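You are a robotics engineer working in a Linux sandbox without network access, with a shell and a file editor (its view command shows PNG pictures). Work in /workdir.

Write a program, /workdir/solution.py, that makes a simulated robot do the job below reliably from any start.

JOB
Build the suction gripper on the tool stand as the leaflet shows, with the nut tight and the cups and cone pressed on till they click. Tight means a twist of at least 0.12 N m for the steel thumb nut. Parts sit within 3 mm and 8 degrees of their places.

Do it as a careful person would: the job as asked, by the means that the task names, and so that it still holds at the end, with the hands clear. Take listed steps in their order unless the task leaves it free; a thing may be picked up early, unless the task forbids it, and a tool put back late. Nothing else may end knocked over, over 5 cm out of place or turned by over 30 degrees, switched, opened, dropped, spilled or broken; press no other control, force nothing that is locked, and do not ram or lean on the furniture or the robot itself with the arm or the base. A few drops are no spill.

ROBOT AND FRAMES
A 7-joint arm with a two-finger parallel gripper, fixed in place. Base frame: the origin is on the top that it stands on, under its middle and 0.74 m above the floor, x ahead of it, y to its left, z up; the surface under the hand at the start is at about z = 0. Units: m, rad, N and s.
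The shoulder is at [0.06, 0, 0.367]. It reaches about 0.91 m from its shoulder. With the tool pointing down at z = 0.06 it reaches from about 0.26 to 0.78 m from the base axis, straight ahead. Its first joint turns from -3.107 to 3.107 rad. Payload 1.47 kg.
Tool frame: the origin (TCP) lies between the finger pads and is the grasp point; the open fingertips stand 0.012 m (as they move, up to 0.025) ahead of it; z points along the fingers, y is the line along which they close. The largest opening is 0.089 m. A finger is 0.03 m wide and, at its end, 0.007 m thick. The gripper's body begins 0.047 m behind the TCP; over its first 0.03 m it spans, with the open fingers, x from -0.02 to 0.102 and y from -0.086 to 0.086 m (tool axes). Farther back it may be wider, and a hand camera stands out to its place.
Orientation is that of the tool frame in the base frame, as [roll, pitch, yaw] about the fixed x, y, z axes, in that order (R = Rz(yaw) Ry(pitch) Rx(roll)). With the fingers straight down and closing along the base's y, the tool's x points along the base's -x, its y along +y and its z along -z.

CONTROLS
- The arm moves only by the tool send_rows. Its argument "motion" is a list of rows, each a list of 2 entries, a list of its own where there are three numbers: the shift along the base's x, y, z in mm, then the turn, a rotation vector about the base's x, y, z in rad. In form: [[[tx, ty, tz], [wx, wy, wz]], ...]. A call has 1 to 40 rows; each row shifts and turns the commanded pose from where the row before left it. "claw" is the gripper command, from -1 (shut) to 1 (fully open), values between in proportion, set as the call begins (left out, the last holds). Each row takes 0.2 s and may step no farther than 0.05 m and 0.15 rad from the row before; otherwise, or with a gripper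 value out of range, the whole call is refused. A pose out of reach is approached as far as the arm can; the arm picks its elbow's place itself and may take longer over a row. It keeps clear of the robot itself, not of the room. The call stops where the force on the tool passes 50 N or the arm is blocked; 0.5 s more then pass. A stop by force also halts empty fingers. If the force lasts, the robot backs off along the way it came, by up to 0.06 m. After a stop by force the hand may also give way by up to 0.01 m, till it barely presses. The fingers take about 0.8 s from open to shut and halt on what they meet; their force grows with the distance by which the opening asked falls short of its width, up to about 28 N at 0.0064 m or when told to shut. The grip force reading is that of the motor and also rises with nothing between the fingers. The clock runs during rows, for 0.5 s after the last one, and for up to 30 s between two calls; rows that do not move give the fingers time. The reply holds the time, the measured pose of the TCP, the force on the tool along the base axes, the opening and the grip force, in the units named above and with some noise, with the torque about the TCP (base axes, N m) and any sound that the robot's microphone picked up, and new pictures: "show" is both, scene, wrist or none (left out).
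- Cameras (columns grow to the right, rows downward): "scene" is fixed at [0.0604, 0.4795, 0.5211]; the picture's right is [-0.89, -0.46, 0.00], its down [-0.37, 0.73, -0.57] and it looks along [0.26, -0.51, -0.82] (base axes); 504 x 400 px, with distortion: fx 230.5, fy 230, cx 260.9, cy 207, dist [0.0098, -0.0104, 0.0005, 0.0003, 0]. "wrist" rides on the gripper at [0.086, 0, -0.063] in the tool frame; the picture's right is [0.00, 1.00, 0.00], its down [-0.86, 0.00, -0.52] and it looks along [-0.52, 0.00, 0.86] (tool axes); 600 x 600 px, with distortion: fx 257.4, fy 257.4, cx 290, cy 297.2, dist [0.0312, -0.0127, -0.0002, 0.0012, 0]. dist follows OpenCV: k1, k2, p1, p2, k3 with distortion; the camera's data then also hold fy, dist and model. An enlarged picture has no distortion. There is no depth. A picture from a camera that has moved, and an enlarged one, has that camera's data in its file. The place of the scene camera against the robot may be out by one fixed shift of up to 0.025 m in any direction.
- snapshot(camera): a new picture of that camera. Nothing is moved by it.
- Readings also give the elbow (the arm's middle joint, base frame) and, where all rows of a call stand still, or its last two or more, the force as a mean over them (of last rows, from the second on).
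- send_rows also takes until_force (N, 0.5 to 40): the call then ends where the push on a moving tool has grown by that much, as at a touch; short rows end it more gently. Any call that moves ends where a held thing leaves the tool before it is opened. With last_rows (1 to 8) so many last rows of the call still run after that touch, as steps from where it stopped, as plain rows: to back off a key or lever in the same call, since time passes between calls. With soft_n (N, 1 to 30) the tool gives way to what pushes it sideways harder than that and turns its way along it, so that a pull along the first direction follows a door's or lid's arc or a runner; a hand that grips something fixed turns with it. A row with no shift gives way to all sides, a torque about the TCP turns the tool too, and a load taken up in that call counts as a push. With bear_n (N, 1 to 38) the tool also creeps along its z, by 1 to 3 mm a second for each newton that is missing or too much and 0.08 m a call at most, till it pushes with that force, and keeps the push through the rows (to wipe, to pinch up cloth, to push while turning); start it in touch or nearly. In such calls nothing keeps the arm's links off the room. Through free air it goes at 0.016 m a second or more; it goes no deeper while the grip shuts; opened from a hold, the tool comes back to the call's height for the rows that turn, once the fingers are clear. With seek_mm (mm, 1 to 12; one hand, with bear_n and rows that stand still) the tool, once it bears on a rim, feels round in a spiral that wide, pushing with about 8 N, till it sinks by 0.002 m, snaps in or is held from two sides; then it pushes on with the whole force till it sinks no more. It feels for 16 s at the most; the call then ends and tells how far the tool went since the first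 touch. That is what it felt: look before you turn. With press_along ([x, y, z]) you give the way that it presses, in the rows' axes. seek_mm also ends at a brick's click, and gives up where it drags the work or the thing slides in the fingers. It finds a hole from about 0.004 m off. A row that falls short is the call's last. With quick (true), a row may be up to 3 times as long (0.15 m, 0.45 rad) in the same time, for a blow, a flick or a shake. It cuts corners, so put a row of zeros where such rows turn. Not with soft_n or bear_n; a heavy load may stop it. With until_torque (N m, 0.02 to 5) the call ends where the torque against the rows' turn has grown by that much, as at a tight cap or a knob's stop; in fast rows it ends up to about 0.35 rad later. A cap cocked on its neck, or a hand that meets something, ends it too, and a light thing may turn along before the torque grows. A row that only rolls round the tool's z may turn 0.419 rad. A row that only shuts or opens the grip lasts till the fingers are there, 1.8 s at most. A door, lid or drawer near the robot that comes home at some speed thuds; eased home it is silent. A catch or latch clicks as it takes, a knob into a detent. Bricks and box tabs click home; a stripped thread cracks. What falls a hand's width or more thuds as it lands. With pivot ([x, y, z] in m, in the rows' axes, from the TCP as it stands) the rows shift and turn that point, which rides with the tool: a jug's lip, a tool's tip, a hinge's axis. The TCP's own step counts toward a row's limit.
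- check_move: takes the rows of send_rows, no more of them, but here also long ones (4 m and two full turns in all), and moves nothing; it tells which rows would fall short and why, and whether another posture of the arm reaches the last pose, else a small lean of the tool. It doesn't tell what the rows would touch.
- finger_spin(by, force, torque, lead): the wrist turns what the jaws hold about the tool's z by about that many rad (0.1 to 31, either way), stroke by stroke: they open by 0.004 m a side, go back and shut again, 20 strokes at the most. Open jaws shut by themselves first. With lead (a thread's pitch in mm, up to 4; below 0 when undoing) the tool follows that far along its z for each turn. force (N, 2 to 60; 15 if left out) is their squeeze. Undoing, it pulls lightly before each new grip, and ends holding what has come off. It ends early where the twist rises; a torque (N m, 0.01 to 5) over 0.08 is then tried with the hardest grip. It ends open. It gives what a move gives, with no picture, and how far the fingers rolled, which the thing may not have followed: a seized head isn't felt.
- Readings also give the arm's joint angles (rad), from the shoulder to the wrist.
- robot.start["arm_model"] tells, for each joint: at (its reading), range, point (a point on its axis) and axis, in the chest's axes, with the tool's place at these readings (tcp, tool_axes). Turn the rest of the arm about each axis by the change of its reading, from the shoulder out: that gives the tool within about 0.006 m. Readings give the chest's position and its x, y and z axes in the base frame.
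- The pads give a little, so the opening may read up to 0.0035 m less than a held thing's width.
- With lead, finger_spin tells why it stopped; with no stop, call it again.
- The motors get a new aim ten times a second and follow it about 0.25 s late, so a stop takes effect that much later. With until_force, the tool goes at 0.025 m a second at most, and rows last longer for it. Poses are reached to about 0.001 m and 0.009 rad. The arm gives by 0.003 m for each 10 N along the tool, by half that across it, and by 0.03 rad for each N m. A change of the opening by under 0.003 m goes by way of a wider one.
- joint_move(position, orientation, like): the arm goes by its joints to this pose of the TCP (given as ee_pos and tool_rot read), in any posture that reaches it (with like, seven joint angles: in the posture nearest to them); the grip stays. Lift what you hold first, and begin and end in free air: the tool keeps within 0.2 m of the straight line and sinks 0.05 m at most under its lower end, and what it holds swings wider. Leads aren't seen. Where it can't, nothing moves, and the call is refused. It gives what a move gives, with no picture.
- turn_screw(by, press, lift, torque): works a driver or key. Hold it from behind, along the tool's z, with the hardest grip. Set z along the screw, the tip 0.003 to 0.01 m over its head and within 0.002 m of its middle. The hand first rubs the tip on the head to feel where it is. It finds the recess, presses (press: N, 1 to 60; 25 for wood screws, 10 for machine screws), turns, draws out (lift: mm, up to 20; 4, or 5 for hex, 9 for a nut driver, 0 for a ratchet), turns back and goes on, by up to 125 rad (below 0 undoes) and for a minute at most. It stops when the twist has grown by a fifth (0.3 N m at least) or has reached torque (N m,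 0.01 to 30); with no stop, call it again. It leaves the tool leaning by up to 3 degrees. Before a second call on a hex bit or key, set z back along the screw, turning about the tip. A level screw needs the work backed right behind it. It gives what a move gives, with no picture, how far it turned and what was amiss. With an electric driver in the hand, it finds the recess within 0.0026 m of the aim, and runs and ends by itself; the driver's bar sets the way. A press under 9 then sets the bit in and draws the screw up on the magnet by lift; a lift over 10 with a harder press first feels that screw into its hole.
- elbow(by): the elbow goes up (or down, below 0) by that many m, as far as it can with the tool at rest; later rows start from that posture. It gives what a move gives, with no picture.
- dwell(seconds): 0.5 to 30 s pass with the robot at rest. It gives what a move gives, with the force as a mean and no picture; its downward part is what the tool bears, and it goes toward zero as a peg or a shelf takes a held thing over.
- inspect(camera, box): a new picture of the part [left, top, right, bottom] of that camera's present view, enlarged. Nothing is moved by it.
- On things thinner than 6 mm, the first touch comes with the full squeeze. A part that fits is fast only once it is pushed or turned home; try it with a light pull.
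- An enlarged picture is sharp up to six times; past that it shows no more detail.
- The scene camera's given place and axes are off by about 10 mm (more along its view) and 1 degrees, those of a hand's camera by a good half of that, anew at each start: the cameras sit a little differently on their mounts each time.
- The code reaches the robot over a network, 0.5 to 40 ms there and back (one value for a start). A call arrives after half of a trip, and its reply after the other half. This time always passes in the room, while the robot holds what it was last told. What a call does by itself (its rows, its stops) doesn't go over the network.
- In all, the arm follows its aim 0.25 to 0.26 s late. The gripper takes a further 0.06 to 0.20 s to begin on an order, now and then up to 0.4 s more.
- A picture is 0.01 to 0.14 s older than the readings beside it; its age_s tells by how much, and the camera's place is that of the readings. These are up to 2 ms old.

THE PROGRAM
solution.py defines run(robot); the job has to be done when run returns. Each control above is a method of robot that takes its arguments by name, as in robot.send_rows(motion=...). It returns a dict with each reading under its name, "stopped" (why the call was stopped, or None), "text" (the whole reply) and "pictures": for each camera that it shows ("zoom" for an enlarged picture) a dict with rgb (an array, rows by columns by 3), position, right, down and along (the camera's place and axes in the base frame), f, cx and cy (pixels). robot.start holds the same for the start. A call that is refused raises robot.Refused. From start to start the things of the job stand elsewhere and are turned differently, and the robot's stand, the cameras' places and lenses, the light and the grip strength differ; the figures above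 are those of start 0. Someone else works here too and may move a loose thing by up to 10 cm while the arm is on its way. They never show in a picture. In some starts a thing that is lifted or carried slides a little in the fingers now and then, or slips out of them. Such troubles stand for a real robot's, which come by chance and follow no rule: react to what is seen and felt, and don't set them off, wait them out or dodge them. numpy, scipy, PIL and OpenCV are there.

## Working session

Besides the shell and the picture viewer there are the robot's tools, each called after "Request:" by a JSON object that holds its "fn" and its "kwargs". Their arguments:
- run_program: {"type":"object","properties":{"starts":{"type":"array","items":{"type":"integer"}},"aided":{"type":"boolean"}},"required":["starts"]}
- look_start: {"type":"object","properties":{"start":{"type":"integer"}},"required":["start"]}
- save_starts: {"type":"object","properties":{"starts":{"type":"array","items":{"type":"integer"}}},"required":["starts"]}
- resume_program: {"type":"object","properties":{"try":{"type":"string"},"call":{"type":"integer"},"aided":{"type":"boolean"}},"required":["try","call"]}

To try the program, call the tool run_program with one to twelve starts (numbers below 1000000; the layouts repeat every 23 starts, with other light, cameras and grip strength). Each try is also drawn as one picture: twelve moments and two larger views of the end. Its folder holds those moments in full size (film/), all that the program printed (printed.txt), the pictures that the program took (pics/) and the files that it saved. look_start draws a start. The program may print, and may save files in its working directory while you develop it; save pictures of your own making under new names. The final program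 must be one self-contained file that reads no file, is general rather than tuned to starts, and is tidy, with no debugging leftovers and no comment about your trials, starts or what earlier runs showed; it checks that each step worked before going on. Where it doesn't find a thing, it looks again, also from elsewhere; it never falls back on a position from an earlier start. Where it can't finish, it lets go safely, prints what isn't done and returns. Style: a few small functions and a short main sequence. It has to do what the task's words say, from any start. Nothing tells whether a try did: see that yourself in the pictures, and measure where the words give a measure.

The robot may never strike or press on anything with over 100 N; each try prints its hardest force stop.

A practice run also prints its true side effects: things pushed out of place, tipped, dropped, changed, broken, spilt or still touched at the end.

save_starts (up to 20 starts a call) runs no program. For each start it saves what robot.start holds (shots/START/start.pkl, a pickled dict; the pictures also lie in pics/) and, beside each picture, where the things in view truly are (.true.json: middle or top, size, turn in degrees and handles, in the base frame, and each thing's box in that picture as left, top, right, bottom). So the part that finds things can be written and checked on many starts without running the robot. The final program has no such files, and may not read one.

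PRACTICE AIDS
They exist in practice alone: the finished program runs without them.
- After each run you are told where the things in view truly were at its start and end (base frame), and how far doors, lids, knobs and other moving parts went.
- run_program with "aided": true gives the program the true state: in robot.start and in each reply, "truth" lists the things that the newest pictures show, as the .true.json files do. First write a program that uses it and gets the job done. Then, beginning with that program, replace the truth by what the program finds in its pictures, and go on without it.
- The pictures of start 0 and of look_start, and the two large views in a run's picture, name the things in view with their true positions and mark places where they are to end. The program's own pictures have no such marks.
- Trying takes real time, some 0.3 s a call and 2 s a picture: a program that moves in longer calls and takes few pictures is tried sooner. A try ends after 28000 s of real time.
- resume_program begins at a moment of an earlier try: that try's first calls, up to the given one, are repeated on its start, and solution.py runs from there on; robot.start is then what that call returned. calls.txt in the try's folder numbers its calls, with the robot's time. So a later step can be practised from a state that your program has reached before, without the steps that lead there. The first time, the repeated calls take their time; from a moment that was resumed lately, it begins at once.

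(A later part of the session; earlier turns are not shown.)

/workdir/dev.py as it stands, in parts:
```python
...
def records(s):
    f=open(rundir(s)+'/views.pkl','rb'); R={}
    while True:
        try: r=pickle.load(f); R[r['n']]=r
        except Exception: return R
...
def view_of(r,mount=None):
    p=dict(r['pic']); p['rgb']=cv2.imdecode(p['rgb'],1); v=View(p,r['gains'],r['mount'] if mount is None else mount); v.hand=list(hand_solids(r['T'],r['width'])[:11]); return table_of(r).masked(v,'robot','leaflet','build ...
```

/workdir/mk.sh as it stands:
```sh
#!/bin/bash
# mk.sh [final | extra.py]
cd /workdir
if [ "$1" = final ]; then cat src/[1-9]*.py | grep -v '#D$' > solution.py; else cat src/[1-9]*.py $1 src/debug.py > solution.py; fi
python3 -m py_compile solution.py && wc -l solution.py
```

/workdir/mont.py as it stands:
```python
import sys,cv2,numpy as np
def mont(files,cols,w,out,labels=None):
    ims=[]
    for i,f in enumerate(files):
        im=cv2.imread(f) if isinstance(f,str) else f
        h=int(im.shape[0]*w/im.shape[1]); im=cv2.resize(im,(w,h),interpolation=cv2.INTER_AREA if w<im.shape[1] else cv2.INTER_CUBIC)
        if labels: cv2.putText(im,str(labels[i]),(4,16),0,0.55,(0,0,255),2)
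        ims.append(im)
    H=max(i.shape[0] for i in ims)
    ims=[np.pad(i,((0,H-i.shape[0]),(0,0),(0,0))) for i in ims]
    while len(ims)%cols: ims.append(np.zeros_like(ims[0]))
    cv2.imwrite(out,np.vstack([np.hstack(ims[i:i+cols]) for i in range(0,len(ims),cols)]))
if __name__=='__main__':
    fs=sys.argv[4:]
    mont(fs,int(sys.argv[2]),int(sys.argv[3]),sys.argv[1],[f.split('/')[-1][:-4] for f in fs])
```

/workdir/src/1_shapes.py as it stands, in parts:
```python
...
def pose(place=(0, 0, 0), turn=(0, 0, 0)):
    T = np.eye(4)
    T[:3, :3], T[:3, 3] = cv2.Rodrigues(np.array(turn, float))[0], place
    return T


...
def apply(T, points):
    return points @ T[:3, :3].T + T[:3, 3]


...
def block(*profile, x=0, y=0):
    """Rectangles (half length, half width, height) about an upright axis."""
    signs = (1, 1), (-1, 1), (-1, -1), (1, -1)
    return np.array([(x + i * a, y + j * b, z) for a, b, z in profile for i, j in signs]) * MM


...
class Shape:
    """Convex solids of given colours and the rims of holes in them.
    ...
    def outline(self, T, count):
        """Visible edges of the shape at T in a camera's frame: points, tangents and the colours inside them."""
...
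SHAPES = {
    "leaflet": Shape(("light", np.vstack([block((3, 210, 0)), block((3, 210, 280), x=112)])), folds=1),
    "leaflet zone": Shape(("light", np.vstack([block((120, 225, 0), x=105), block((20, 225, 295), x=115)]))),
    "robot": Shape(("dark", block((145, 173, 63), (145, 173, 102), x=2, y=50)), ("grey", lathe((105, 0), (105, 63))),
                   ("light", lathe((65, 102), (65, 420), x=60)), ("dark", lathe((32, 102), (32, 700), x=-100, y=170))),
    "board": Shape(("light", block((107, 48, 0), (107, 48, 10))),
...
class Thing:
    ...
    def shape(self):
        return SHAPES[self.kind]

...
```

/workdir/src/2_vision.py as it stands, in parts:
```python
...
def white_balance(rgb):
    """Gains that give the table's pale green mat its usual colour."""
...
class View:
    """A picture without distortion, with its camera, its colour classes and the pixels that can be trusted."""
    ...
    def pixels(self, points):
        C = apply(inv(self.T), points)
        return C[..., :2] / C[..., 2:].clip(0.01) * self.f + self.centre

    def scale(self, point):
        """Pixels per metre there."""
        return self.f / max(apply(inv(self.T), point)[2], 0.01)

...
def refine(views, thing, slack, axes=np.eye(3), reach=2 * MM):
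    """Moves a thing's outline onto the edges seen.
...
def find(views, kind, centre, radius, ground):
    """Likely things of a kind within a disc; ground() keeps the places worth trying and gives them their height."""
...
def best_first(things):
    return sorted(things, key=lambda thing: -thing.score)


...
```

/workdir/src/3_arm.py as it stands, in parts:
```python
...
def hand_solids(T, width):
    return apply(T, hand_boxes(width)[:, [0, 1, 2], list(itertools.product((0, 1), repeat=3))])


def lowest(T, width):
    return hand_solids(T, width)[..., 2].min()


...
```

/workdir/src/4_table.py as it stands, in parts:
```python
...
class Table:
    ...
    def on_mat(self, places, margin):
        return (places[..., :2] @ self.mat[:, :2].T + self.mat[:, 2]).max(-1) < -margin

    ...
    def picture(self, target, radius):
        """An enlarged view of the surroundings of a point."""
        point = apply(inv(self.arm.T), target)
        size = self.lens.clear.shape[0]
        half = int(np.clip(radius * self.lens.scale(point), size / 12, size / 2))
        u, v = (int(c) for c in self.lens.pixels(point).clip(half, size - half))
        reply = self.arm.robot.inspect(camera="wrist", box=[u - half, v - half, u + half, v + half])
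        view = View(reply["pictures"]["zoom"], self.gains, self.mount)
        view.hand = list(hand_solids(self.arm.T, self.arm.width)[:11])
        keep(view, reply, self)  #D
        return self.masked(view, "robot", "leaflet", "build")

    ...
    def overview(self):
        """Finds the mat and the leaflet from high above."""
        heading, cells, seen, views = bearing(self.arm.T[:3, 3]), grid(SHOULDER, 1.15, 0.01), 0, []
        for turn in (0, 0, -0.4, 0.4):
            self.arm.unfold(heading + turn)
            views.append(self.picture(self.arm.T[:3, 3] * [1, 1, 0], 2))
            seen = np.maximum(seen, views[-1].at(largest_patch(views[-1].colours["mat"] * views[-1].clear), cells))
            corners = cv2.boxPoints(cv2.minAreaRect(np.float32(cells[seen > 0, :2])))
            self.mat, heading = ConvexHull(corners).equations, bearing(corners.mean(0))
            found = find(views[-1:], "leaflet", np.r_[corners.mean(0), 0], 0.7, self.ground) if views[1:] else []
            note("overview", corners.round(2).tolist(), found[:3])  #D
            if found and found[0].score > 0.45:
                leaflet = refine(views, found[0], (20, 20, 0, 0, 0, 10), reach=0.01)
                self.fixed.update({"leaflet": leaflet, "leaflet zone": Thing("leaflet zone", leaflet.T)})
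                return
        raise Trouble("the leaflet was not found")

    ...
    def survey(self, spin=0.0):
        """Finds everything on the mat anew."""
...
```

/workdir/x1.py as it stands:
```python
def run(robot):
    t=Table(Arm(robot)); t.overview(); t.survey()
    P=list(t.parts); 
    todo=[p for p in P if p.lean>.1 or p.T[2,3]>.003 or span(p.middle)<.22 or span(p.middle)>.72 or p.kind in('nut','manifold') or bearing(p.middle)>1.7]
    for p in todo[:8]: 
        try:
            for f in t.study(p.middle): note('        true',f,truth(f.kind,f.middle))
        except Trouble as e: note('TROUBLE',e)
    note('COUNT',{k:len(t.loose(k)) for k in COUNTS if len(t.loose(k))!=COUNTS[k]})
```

View /workdir/view/a.png

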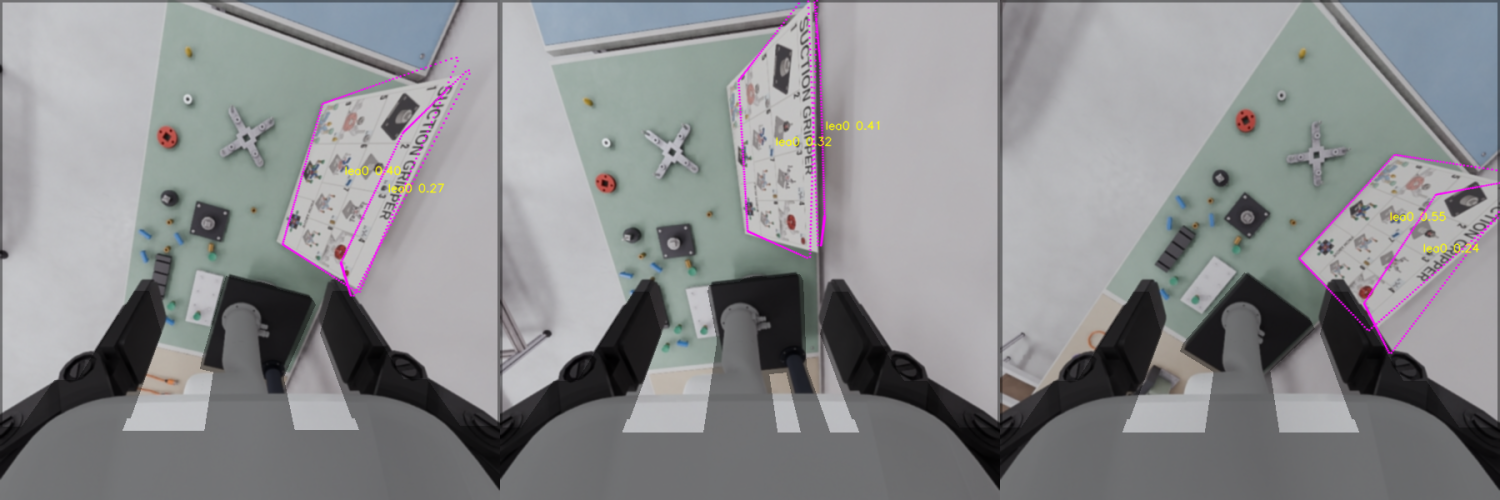

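```bash
cd /workdir && cat > t9.py <<'E'
from dev import *
R=records(1); V=[view_of(R[n]) for n in (1,2,3,4)]
o={s:[p for r in pickle.load(open(f'runs/008_start{s}/survey.pkl','rb')) for k,p in r['pictures'].items() if k=='wrist'] for s in (5,14)}
sets=[(V,pose([.012,-.47,0],Z*np.pi))]
for s in o:
    vs=[View(p,white_balance(o[s][0]['rgb']),np.eye(4)) for p in o[s]]
    for v in vs: v.clear[380:]=0
    sets.append((vs,find(vs[1:2],'leaflet',np.array([.3,-.4,0]),.4,lambda p:p)[0].T))
for vs,T in sets:
  res=[]
  for w in (205,210,215):
    for h in (255,265,275,285):
      for x in (85,100,115):
        SHAPES['leaflet']=Shape(("light", np.vstack([block((2, w, 0)), block((2, w, h), x=x)])), folds=1)
        f=refine(vs,Thing('leaflet',T),(20,20,3,0,0,10),reach=.01); res.append((round(f.score,2),w,h,x))
  print(sorted(res)[::-1][:5],f)
E
python3 t9.py
```

```text
[(0.57, 205, 255, 115), (0.54, 210, 255, 115), (0.54, 205, 265, 115), (0.52, 210, 265, 115), (0.52, 205, 285, 115)] leaflet(-44.1 -477.7 134.4 y-179.7 l0.0 s0.43)
[(0.27, 215, 275, 100), (0.27, 215, 265, 100), (0.27, 210, 275, 100), (0.27, 210, 265, 100), (0.26, 215, 255, 85)] leaflet(636.9 -422.8 137.5 y111.5 l0.0 s0.25)
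[(0.45, 210, 275, 85), (0.45, 205, 275, 85), (0.44, 215, 275, 85), (0.43, 210, 285, 85), (0.43, 205, 285, 85)] leaflet(94.9 -672.5 142.2 y-4.0 l0.0 s0.35)
```

```bash
cd /workdir && sed -i "s/sets.append((vs,find.*/sets.append((vs,{5:pose([.321,-.31,0],Z*-2.33),14:pose([.042,-.61,0],Z*-2.45)}[s]))/; s/(205,210,215)/(200,205,210)/; s/(255,265,275,285)/(245,255,265,275)/; s/(85,100,115)/(110,120,130,140)/; s/res.append((round(f.score,2),w,h,x))/res.append((round(f.score,2),w,h,x)); T=f.T if res[-1]==max(res) else T/" t9.py && sed -i "s/^  res=\[\]/  res=[]; SHAPES['leaflet']=Shape(('light', np.vstack([block((2, 207, 0)), block((2, 207, 260), x=120)])), folds=1); T=best_first(refine(vs,Thing('leaflet',T@turned(Z,a)),(20,20,0,0,0,10),reach=.02) for a in np.arange(-.5,.5,.07))[0].T/" t9.py && python3 t9.py
```

```text
[(0.73, 210, 275, 140), (0.7, 210, 265, 140), (0.68, 210, 245, 130), (0.66, 210, 255, 140), (0.66, 210, 245, 140)] leaflet(-58.2 -471.4 122.2 y-179.7 l0.0 s0.73)
[(0.78, 210, 255, 140), (0.78, 210, 245, 130), (0.76, 210, 265, 130), (0.76, 210, 255, 130), (0.76, 210, 245, 140)] leaflet(278.7 -360.6 143.3 y-131.1 l0.0 s0.72)
[(0.76, 210, 275, 140), (0.76, 200, 275, 140), (0.75, 210, 255, 120), (0.75, 210, 245, 130), (0.75, 205, 275, 140)] leaflet(-37.2 -620.6 124.8 y176.1 l0.0 s0.76)
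```

```bash
cd /workdir && python3 - <<'E'
s=open('src/1_shapes.py').read()
s=s.replace('block((3, 210, 0)), block((3, 210, 280), x=112)','block((2, 210, 0)), block((2, 210, 263), x=137)').replace('block((20, 225, 295), x=115)','block((20, 225, 280), x=140)')
open('src/1_shapes.py','w').write(s)
s=open('src/4_table.py').read()
s=s.replace('''            found = find(views[-1:], "leaflet", np.r_[corners.mean(0), 0], 0.7, self.ground) if views[1:] else []
''','''            found = find(views[-1:], "leaflet", np.r_[corners.mean(0), 0], 0.7, lambda p: p[self.on_mat(p, 0.07)])
            found = best_first(refine(views, leaflet, (20, 20, 2, 0, 0, 10), reach=0.015) for leaflet in found)
''').replace('''            if found and found[0].score > 0.45:
                leaflet = refine(views, found[0], (20, 20, 0, 0, 0, 10), reach=0.01)
                self.fixed.update({"leaflet": leaflet, "leaflet zone": Thing("leaflet zone", leaflet.T)})
''','''            if len(views) > 1 and found and found[0].score > 0.5:
                self.fixed.update({"leaflet": found[0], "leaflet zone": Thing("leaflet zone", found[0].T)})
''').replace('view.hand = list(hand_solids(self.arm.T, self.arm.width)[:11])','view.hand = hand_in_view(self.arm.T, self.arm.width)').replace('corners.round(2).tolist()','corners.ravel().round(2)')
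open('src/4_table.py','w').write(s)
s=open('src/3_arm.py').read()
s=s.replace('''def lowest(''','''def hand_in_view(T, width):
    return [*hand_solids(T, width)[:10], apply(T, block((62, 80, -45)))]


def lowest(''')
open('src/3_arm.py','w').write(s)
E
sed -i "s/list(hand_solids(r\['T'\],r\['width'\])\[:11\])/hand_in_view(r['T'],r['width'])/" dev.py; ./mk.sh x1.py
```

```text
906 solution.py
```

Request:
{"fn": "run_program", "kwargs": {"starts": [1], "aided": true}}

```text
start 1: the program ran to its end; ended at 244 s after 142 calls; force stops 2, the hardest at 64 N; side effects: none; picture: runs/015_start1/film.png
truly, at the start (base frame, m): wrist adapter middle [0.382, -0.302, 0.036], turned 163.0 degrees; gripper cross middle [0.198, -0.534, 0.025], turned 47.0 degrees; vacuum manifold middle [0.421, -0.472, 0.007], turned 67.0 degrees; filter sleeve middle [0.117, -0.34, 0.013], turned -24.0 degrees; air bridge middle [0.327, -0.183, 0.014], turned 132.0 degrees; filter sleeve middle [0.366, -0.23, 0.013], turned 151.0 degrees; air bridge middle [0.437, -0.168, 0.014], turned 158.0 degrees; filter sleeve middle [0.358, -0.136, 0.013], turned 133.0 degrees; air bridge middle [0.301, 0.137, 0.014], turned 159.0 degrees; filter sleeve middle [0.22, -0.18, 0.008], turned -173.0 degrees; air bridge middle [0.427, -0.09, 0.014], turned 119.0 degrees; steel thumb nut middle [0.382, -0.581, 0.007], turned -56.0 degrees; centring cone middle [0.403, -0.689, 0.014], turned -105.0 degrees; suction cup middle [0.368, 0.147, 0.015], turned -119.0 degrees; suction cup middle [0.206, -0.156, 0.015], turned -87.0 degrees; suction cup middle [0.204, 0.078, 0.025], turned 40.0 degrees
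truly, at the end (base frame, m): wrist adapter middle [0.382, -0.302, 0.036], turned 163.0 degrees; gripper cross middle [0.198, -0.534, 0.025], turned 47.0 degrees; vacuum manifold middle [0.421, -0.472, 0.007], turned 67.0 degrees; filter sleeve middle [0.117, -0.34, 0.013], turned -24.0 degrees; air bridge middle [0.327, -0.183, 0.014], turned 132.0 degrees; filter sleeve middle [0.366, -0.23, 0.013], turned 151.0 degrees; air bridge middle [0.437, -0.168, 0.014], turned 158.0 degrees; filter sleeve middle [0.358, -0.136, 0.013], turned 133.0 degrees; air bridge middle [0.301, 0.137, 0.014], turned 159.0 degrees; filter sleeve middle [0.22, -0.18, 0.008], turned -173.0 degrees; air bridge middle [0.427, -0.09, 0.014], turned 119.0 degrees; steel thumb nut middle [0.382, -0.581, 0.007], turned -56.0 degrees; centring cone middle [0.403, -0.689, 0.014], turned -105.0 degrees; suction cup middle [0.368, 0.147, 0.015], turned -119.0 degrees; suction cup middle [0.206, -0.156, 0.015], turned -87.0 degrees; suction cup middle [0.204, 0.078, 0.025], turned 40.0 degrees
```

```bash
cd /workdir; cut -c1-300 $(ls -d runs/* | tail -1)/log.txt | grep -v '^   \[pic [2-9][0-9]'; du -sh $(ls -d runs/* | tail -1)
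```

```text
   [pic 1 t=4 real=2 q=[-1.0, -0.5, -0.0, 1.8, -0.0, 1.6, 0.0]]
overview [-0.21 -0.78  0.48 -0.78  0.48  0.25 -0.21  0.25] [leaflet(-54.6 -470.5 126.4 y-179.8 l0.0 s0.62), leaflet(-100.1 -575.4 131.2 y-8.6 l0.0 s0.24)]
   [pic 2 t=8 real=5 q=[-1.3, -0.5, -0.0, 1.8, -0.0, 1.6, 0.0]]
overview [-0.21 -0.78  0.48 -0.78  0.48  0.25 -0.21  0.25] [leaflet(-55.7 -471.5 121.5 y-179.8 l0.0 s0.66), leaflet(-77.2 -567.3 134.5 y-27.7 l0.0 s0.20)]
   ! send_rows 13.1 [-0.1811, -0.2579, 0.4699] [ 1.9 -0.7  0.6]  stopped in row 21: the force on the tool passed its limit at 64 N (the readings are from after the stop); the commanded pose is now the measured one
no view of [-0.18 -0.06  0.  ]
   [pic 3 t=17 real=9 q=[-1.3, -0.4, -0.1, 2.3, -0.0, 1.5, 0.1]]
   [pic 4 t=21 real=11 q=[-1.4, 0.6, -0.2, 1.2, 0.1, 1.1, -0.0]]
   [pic 5 t=24 real=13 q=[-1.2, 0.3, -0.1, 1.4, 0.1, 1.4, -0.0]]
   [pic 6 t=26 real=14 q=[-1.1, 0.6, -0.1, 1.1, 0.1, 1.2, -0.0]]
   [pic 7 t=30 real=16 q=[-0.7, 0.1, 0.2, 1.8, 0.0, 1.5, 0.0]]
   [pic 8 t=33 real=18 q=[-0.9, 0.5, 0.1, 1.3, -0.0, 1.4, 0.0]]
   [pic 9 t=38 real=20 q=[-0.2, 0.1, 0.5, 1.8, -0.0, 1.5, 0.0]]
   [pic 10 t=44 real=24 q=[0.4, -0.0, 1.1, 2.0, 0.2, 1.5, -0.5]]
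   unreachable [ 2.7651  0.3009  0.3829 -0.0021  0.05    0.4583] would fall short: row 8, 9, 10, 11, 12, 13, 14, 15, 16, 17, 18, 19, 20, 21, 22 (row 8: the arm would meet the robot's body; short by 0.018 m and 0.052 rad; another posture of the arm reaches the last pose)
   unreachable [ 2.7831  0.3096  0.4319 -0.003   0.0499  0.4403] would fall short: row 8, 9, 10, 11, 12, 13, 14, 15, 16, 17, 18, 19, 20, 21, 22, 23 (row 8: the arm would meet the robot's body; short by 0.011 m and 0.035 rad; another posture of the arm reaches the last pose)
   ! send_rows 62.0 [-0.1707, -0.0935, 0.3535] [-0.1 -0.8 -0.3]  stopped in row 36: the force on the tool passed its limit at 51 N (the readings are from after the stop); the commanded pose is now the measured one
no view of [-0.21  0.12  0.  ]
   [pic 11 t=71 real=37 q=[-1.3, -0.5, 0.4, 2.4, 0.2, 1.2, 1.6]]
   [pic 12 t=73 real=39 q=[-1.4, -0.1, 0.4, 2.8, 0.2, 0.5, 1.5]]
   [pic 13 t=77 real=41 q=[-1.2, -0.0, 0.3, 2.7, 0.0, 0.5, -0.0]]
   [pic 14 t=82 real=43 q=[-1.2, -0.1, 0.3, 2.8, 0.0, 0.5, -1.6]]
   [pic 15 t=84 real=45 q=[-1.2, -0.5, 0.1, 2.4, 0.0, 1.2, -1.9]]
calibrated stand(244.6 -262.8 22.5 y-0.5 l0.0 s0.00) [  0.4448   4.812  -11.8324] [-4.3268 -1.2786  6.827 ] [0.86, 0.75, 0.82, 0.83, 0.89]
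survey 8 [stand(244.6 -262.8 22.5 y-0.5 l0.0 s0.00), board(193.7 22.1 10.3 y90.3 l0.0 s0.76), rest(362.3 -22.7 8.8 y89.4 l0.0 s0.79)] 
     adapter(381.9 -299.9 35.3 y69.9 l0.0 s0.81) 
     bridge(436.3 -168.4 13.0 y157.3 l0.0 s0.89) 
     bridge(299.0 138.5 13.0 y159.0 l0.0 s0.87) 
     bridge(427.0 -89.3 13.1 y118.8 l0.0 s0.86) 
     bridge(326.0 -182.2 13.0 y132.0 l0.0 s0.82) 
     bridge(413.4 -101.1 5.8 y117.4 l90.0 s0.57) 
     bridge(438.0 -149.0 5.7 y-24.5 l90.0 s0.50) 
     cross(197.8 -533.3 25.7 y46.1 l0.0 s0.70) 
     cup(203.1 83.4 24.4 y-5.3 l0.0 s0.71) 
     cup(207.5 -155.5 14.7 y2.7 l0.0 s0.68) 
     cup(304.0 72.7 14.7 y4.8 l0.0 s0.67) 
     cup(366.6 147.7 14.8 y6.0 l0.0 s0.67) 
     manifold(422.7 -469.7 6.5 y64.3 l0.0 s0.64) 
     nut(384.4 -581.7 7.0 y-0.9 l0.0 s0.84) 
     nut(194.1 -309.6 17.0 y4.2 l0.0 s0.49) 
     nut(353.8 -95.4 22.0 y174.6 l90.0 s0.48) 
     nut(173.7 -66.5 22.0 y96.0 l90.0 s0.46) 
     nut(383.1 -95.6 22.0 y177.7 l90.0 s0.46) 
     nut(385.0 58.4 22.1 y-10.5 l90.0 s0.44) 
     sleeve(402.6 -689.0 12.6 y2.3 l0.0 s0.94) 
     sleeve(357.1 -135.1 12.4 y5.6 l0.0 s0.91) 
     sleeve(364.6 -229.4 12.4 y8.5 l0.0 s0.91) 
     sleeve(221.4 -180.2 7.6 y-174.2 l90.0 s0.89) 
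     sleeve(118.0 -336.0 12.3 y6.3 l0.0 s0.87)
   [pic 16 t=113 real=76 q=[-0.8, -0.1, 1.0, 2.7, 0.1, 0.5, -1.0]]
   [pic 17 t=117 real=78 q=[-1.1, -0.2, 1.3, 2.7, 0.4, 0.5, 0.6]]
  study [0.385  0.0584 0.0221] [nut(383.2 51.4 19.5 y-0.4 l0.1 s0.29), nut(354.9 51.7 19.6 y-175.7 l87.7 s0.29), nut(382.2 54.6 20.7 y0.0 l91.7 s0.27), nut(386.8 12.8 20.8 y-89.4 l89.7 s0.26), nut(348.7 34.3 18.7 y91.4 l90.1 s0.23), nut(383.5 36.0 21.3 y-2.7 l0.3 s0.23), adapter(357.0 25.1 32.7 y-87
     -> []
   [pic 18 t=122 real=83 q=[-1.4, -0.1, 1.1, 2.7, 0.2, 0.5, 0.7]]
   [pic 19 t=126 real=85 q=[-1.2, -0.1, 1.0, 2.7, 0.1, 0.5, -0.9]]
  study [ 0.3831 -0.0956  0.022 ] [sleeve(356.9 -137.0 12.8 y-0.8 l0.2 s0.95), bridge(427.1 -90.7 13.1 y118.4 l0.3 s0.89), cone(356.7 -136.8 14.2 y-3.8 l2.3 s0.73), nut(348.7 -79.9 18.8 y88.5 l89.5 s0.30), nut(385.5 -59.0 21.2 y-90.6 l89.9 s0.29), nut(353.7 -98.2 21.0 y8.6 l87.5 s0.26), nut(350.4 -5
     -> [bridge(427.1 -90.7 13.2 y118.4 l0.0 s0.89), sleeve(356.9 -137.0 12.8 y-1.1 l0.0 s0.94)]
  study [ 0.1737 -0.0665  0.022 ] []
     -> []
  study [ 0.1941 -0.3096  0.017 ] [adapter(230.5 -283.6 32.9 y-179.9 l87.9 s0.28), nut(209.8 -306.6 15.1 y-1.7 l0.2 s0.25), nut(242.2 -277.7 20.9 y153.4 l89.6 s0.24), nut(195.6 -310.9 14.9 y-0.0 l0.1 s0.23), adapter(227.3 -283.7 33.3 y-178.6 l87.3 s0.22), nut(205.1 -313.8 22.8 y122.6 l90.4 s0.22), n
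     -> []
  study [ 0.438  -0.149   0.0057] [bridge(436.2 -169.0 13.4 y157.9 l0.4 s0.83), bridge(428.7 -92.4 13.8 y118.2 l1.3 s0.44)]
     -> [bridge(436.2 -168.9 13.3 y157.9 l0.0 s0.83)]
  study [ 0.118  -0.336   0.0123] [sleeve(117.2 -340.9 12.7 y-1.3 l0.2 s0.95), cone(117.1 -340.8 14.9 y3.9 l1.5 s0.70)]
     -> [sleeve(117.2 -340.9 12.7 y-1.1 l0.0 s0.95)]
  study [ 0.2214 -0.1802  0.0076] [sleeve(219.1 -181.0 8.1 y-173.9 l90.4 s0.88), cup(205.2 -155.9 14.9 y6.5 l0.8 s0.70), cone(219.0 -180.3 8.0 y-173.6 l90.5 s0.66), nut(211.1 -213.0 23.1 y5.5 l89.3 s0.20), nut(213.0 -212.1 22.1 y-6.7 l89.7 s0.20), nut(198.6 -213.2 17.5 y1.8 l0.1 s0.18)]
     -> [cup(205.2 -155.9 14.7 y7.0 l0.0 s0.70), sleeve(219.1 -181.0 8.1 y-173.9 l90.4 s0.88)]
  study [ 0.3646 -0.2294  0.0124] [sleeve(366.0 -230.2 12.9 y0.2 l0.3 s0.96), bridge(327.1 -182.7 13.6 y131.4 l0.2 s0.82), cone(365.9 -230.0 14.8 y2.6 l1.7 s0.71), nut(371.5 -286.4 11.5 y29.6 l89.4 s0.27)]
     -> [sleeve(366.0 -230.2 12.8 y0.3 l0.0 s0.95), bridge(327.0 -182.7 13.5 y131.4 l0.0 s0.81)]
  study [ 0.4026 -0.689   0.0126] [cone(402.7 -689.7 13.8 y-0.2 l0.4 s0.95), sleeve(404.2 -689.1 11.8 y1.4 l7.3 s0.58)]
     -> [cone(402.8 -689.7 13.7 y-0.4 l0.0 s0.95)]
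  study [ 0.4028 -0.6897  0.0137] [cone(402.7 -689.8 13.8 y-2.2 l0.3 s0.95), sleeve(402.6 -689.9 12.9 y-1.5 l0.6 s0.56)]
     -> [cone(402.7 -689.8 13.7 y-2.5 l0.0 s0.95)]
        true cone(402.7 -689.8 13.7 y-2.5 l0.0 s0.95) ([0.403, -0.689, 0.014], -105.0, 0)
  study [ 0.2052 -0.1559  0.0147] [sleeve(219.5 -181.5 8.0 y-173.7 l90.4 s0.90), cup(205.7 -156.6 15.0 y7.7 l0.6 s0.74), cone(219.8 -182.1 8.2 y7.7 l88.4 s0.63), cone(218.0 -167.6 8.3 y-173.3 l89.3 s0.36)]
     -> [cup(205.6 -156.5 14.8 y8.8 l0.0 s0.74), sleeve(219.5 -181.5 8.0 y-173.7 l90.4 s0.90)]
        true cup(205.6 -156.5 14.8 y8.8 l0.0 s0.74) ([0.206, -0.156, 0.015], -87.0, 0)
        true sleeve(219.5 -181.5 8.0 y-173.7 l90.4 s0.90) ([0.22, -0.18, 0.008], -173.0, 90)
  study [ 0.2191 -0.181   0.0081] [sleeve(219.3 -180.5 7.8 y-173.8 l90.3 s0.92), cup(205.7 -155.7 15.0 y5.8 l0.5 s0.75), cone(219.9 -181.3 8.1 y8.7 l89.8 s0.62), cone(217.8 -167.5 7.9 y-173.3 l88.9 s0.40), nut(219.0 -212.4 22.3 y-0.2 l90.7 s0.31), nut(211.8 -216.4 16.8 y7.8 l179.4 s0.21), nut(197.0 
     -> [cup(205.7 -155.7 14.9 y6.2 l0.0 s0.74), sleeve(219.3 -180.5 7.8 y-173.8 l90.3 s0.92)]
        true cup(205.7 -155.7 14.9 y6.2 l0.0 s0.74) ([0.206, -0.156, 0.015], -87.0, 0)
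        true sleeve(219.3 -180.5 7.8 y-173.8 l90.3 s0.92) ([0.22, -0.18, 0.008], -173.0, 90)
  study [ 0.4227 -0.4697  0.0065] [manifold(420.3 -472.8 7.2 y66.3 l179.2 s0.74), manifold(420.3 -472.8 7.3 y66.0 l0.5 s0.69), nut(420.8 -474.3 6.8 y-3.0 l179.7 s0.19)]
     -> [manifold(420.2 -472.7 7.1 y65.9 l0.0 s0.70)]
        true manifold(420.2 -472.7 7.1 y65.9 l0.0 s0.70) ([0.421, -0.472, 0.007], 67.0, 0)
  study [0.2031 0.0834 0.0244] [cup(203.7 77.3 24.9 y3.3 l0.6 s0.81), nut(240.4 114.3 11.2 y-88.1 l89.8 s0.24), nut(240.4 115.8 11.8 y-86.9 l90.0 s0.21)]
     -> [cup(203.7 77.3 24.7 y4.3 l0.0 s0.81)]
        true cup(203.7 77.3 24.7 y4.3 l0.0 s0.81) ([0.204, 0.078, 0.025], 40.0, 0)
  study [ 0.3844 -0.5817  0.007 ] [nut(377.4 -581.2 9.0 y0.4 l0.1 s0.50), nut(381.4 -581.7 9.7 y-6.9 l179.6 s0.46), nut(380.1 -581.5 12.9 y117.0 l89.4 s0.26)]
     -> [nut(376.8 -581.0 7.1 y-0.3 l0.0 s0.42)]
        true nut(376.8 -581.0 7.1 y-0.3 l0.0 s0.42) ([0.382, -0.581, 0.007], -56.0, 0)
COUNT {}
END real 154
36M	runs/015_start1
```

```bash
cd /workdir && cat >> dev.py <<'E'
def crop(v,things,c,r,w=330,label=False):
    u=v.pixels(c); h=r*v.scale(c); k=w/2/h
    im=cv2.warpAffine(np.uint8(v.rgb[...,::-1]*(0.7+0.3*v.clear[...,None])),np.array([[k,0,w/2-u[0]*k],[0,k,w/2-u[1]*k]]),(w,w),flags=cv2.INTER_CUBIC)
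    for t in things:
        for q in v.outline(t.shape,t.T,200+10*len(t.shape.pieces))[1]: cv2.circle(im,tuple(np.int32(((q-u)*k+w/2)*16)),10,(255,0,255),-1,cv2.LINE_AA,4)
    return im[::-1,::-1].copy()
E
ls runs/015_start1/film; cat > t9.py <<'E'
from dev import *
R=records(1); n=max(R); V=[view_of(R[k]) for k in (n-1,n)]
f=refine(V,Thing('nut',pose([.382,-.581,0])),(9,9,3,2,2,2)); print(f); ims=[crop(v,[f],f.middle,.03) for v in V]
V=[view_of(R[k]) for k in (n-5,n-4)]; f=refine(V,Thing('manifold',pose([.421,-.472,0],Z*1.16)),(9,9,3,2,2,2)); print(f); ims+=[crop(v,[f],f.middle,.035) for v in V]
F=sorted(glob.glob('runs/015_start1/film/*'))
mont(ims+[cv2.imread(f) for f in F[1:5]],4,380,'view/a.png')
E
python3 t9.py
```

```text
00_0s.png
01_13s.png
02_33s.png
03_44s.png
04_71s.png
05_84s.png
06_119s.png
07_136s.png
08_164s.png
09_182s.png
10_217s.png
11_244s.png
nut(381.7 -581.1 6.2 y0.0 l0.1 s0.42)
manifold(420.3 -472.8 7.3 y66.1 l0.5 s0.69)
```

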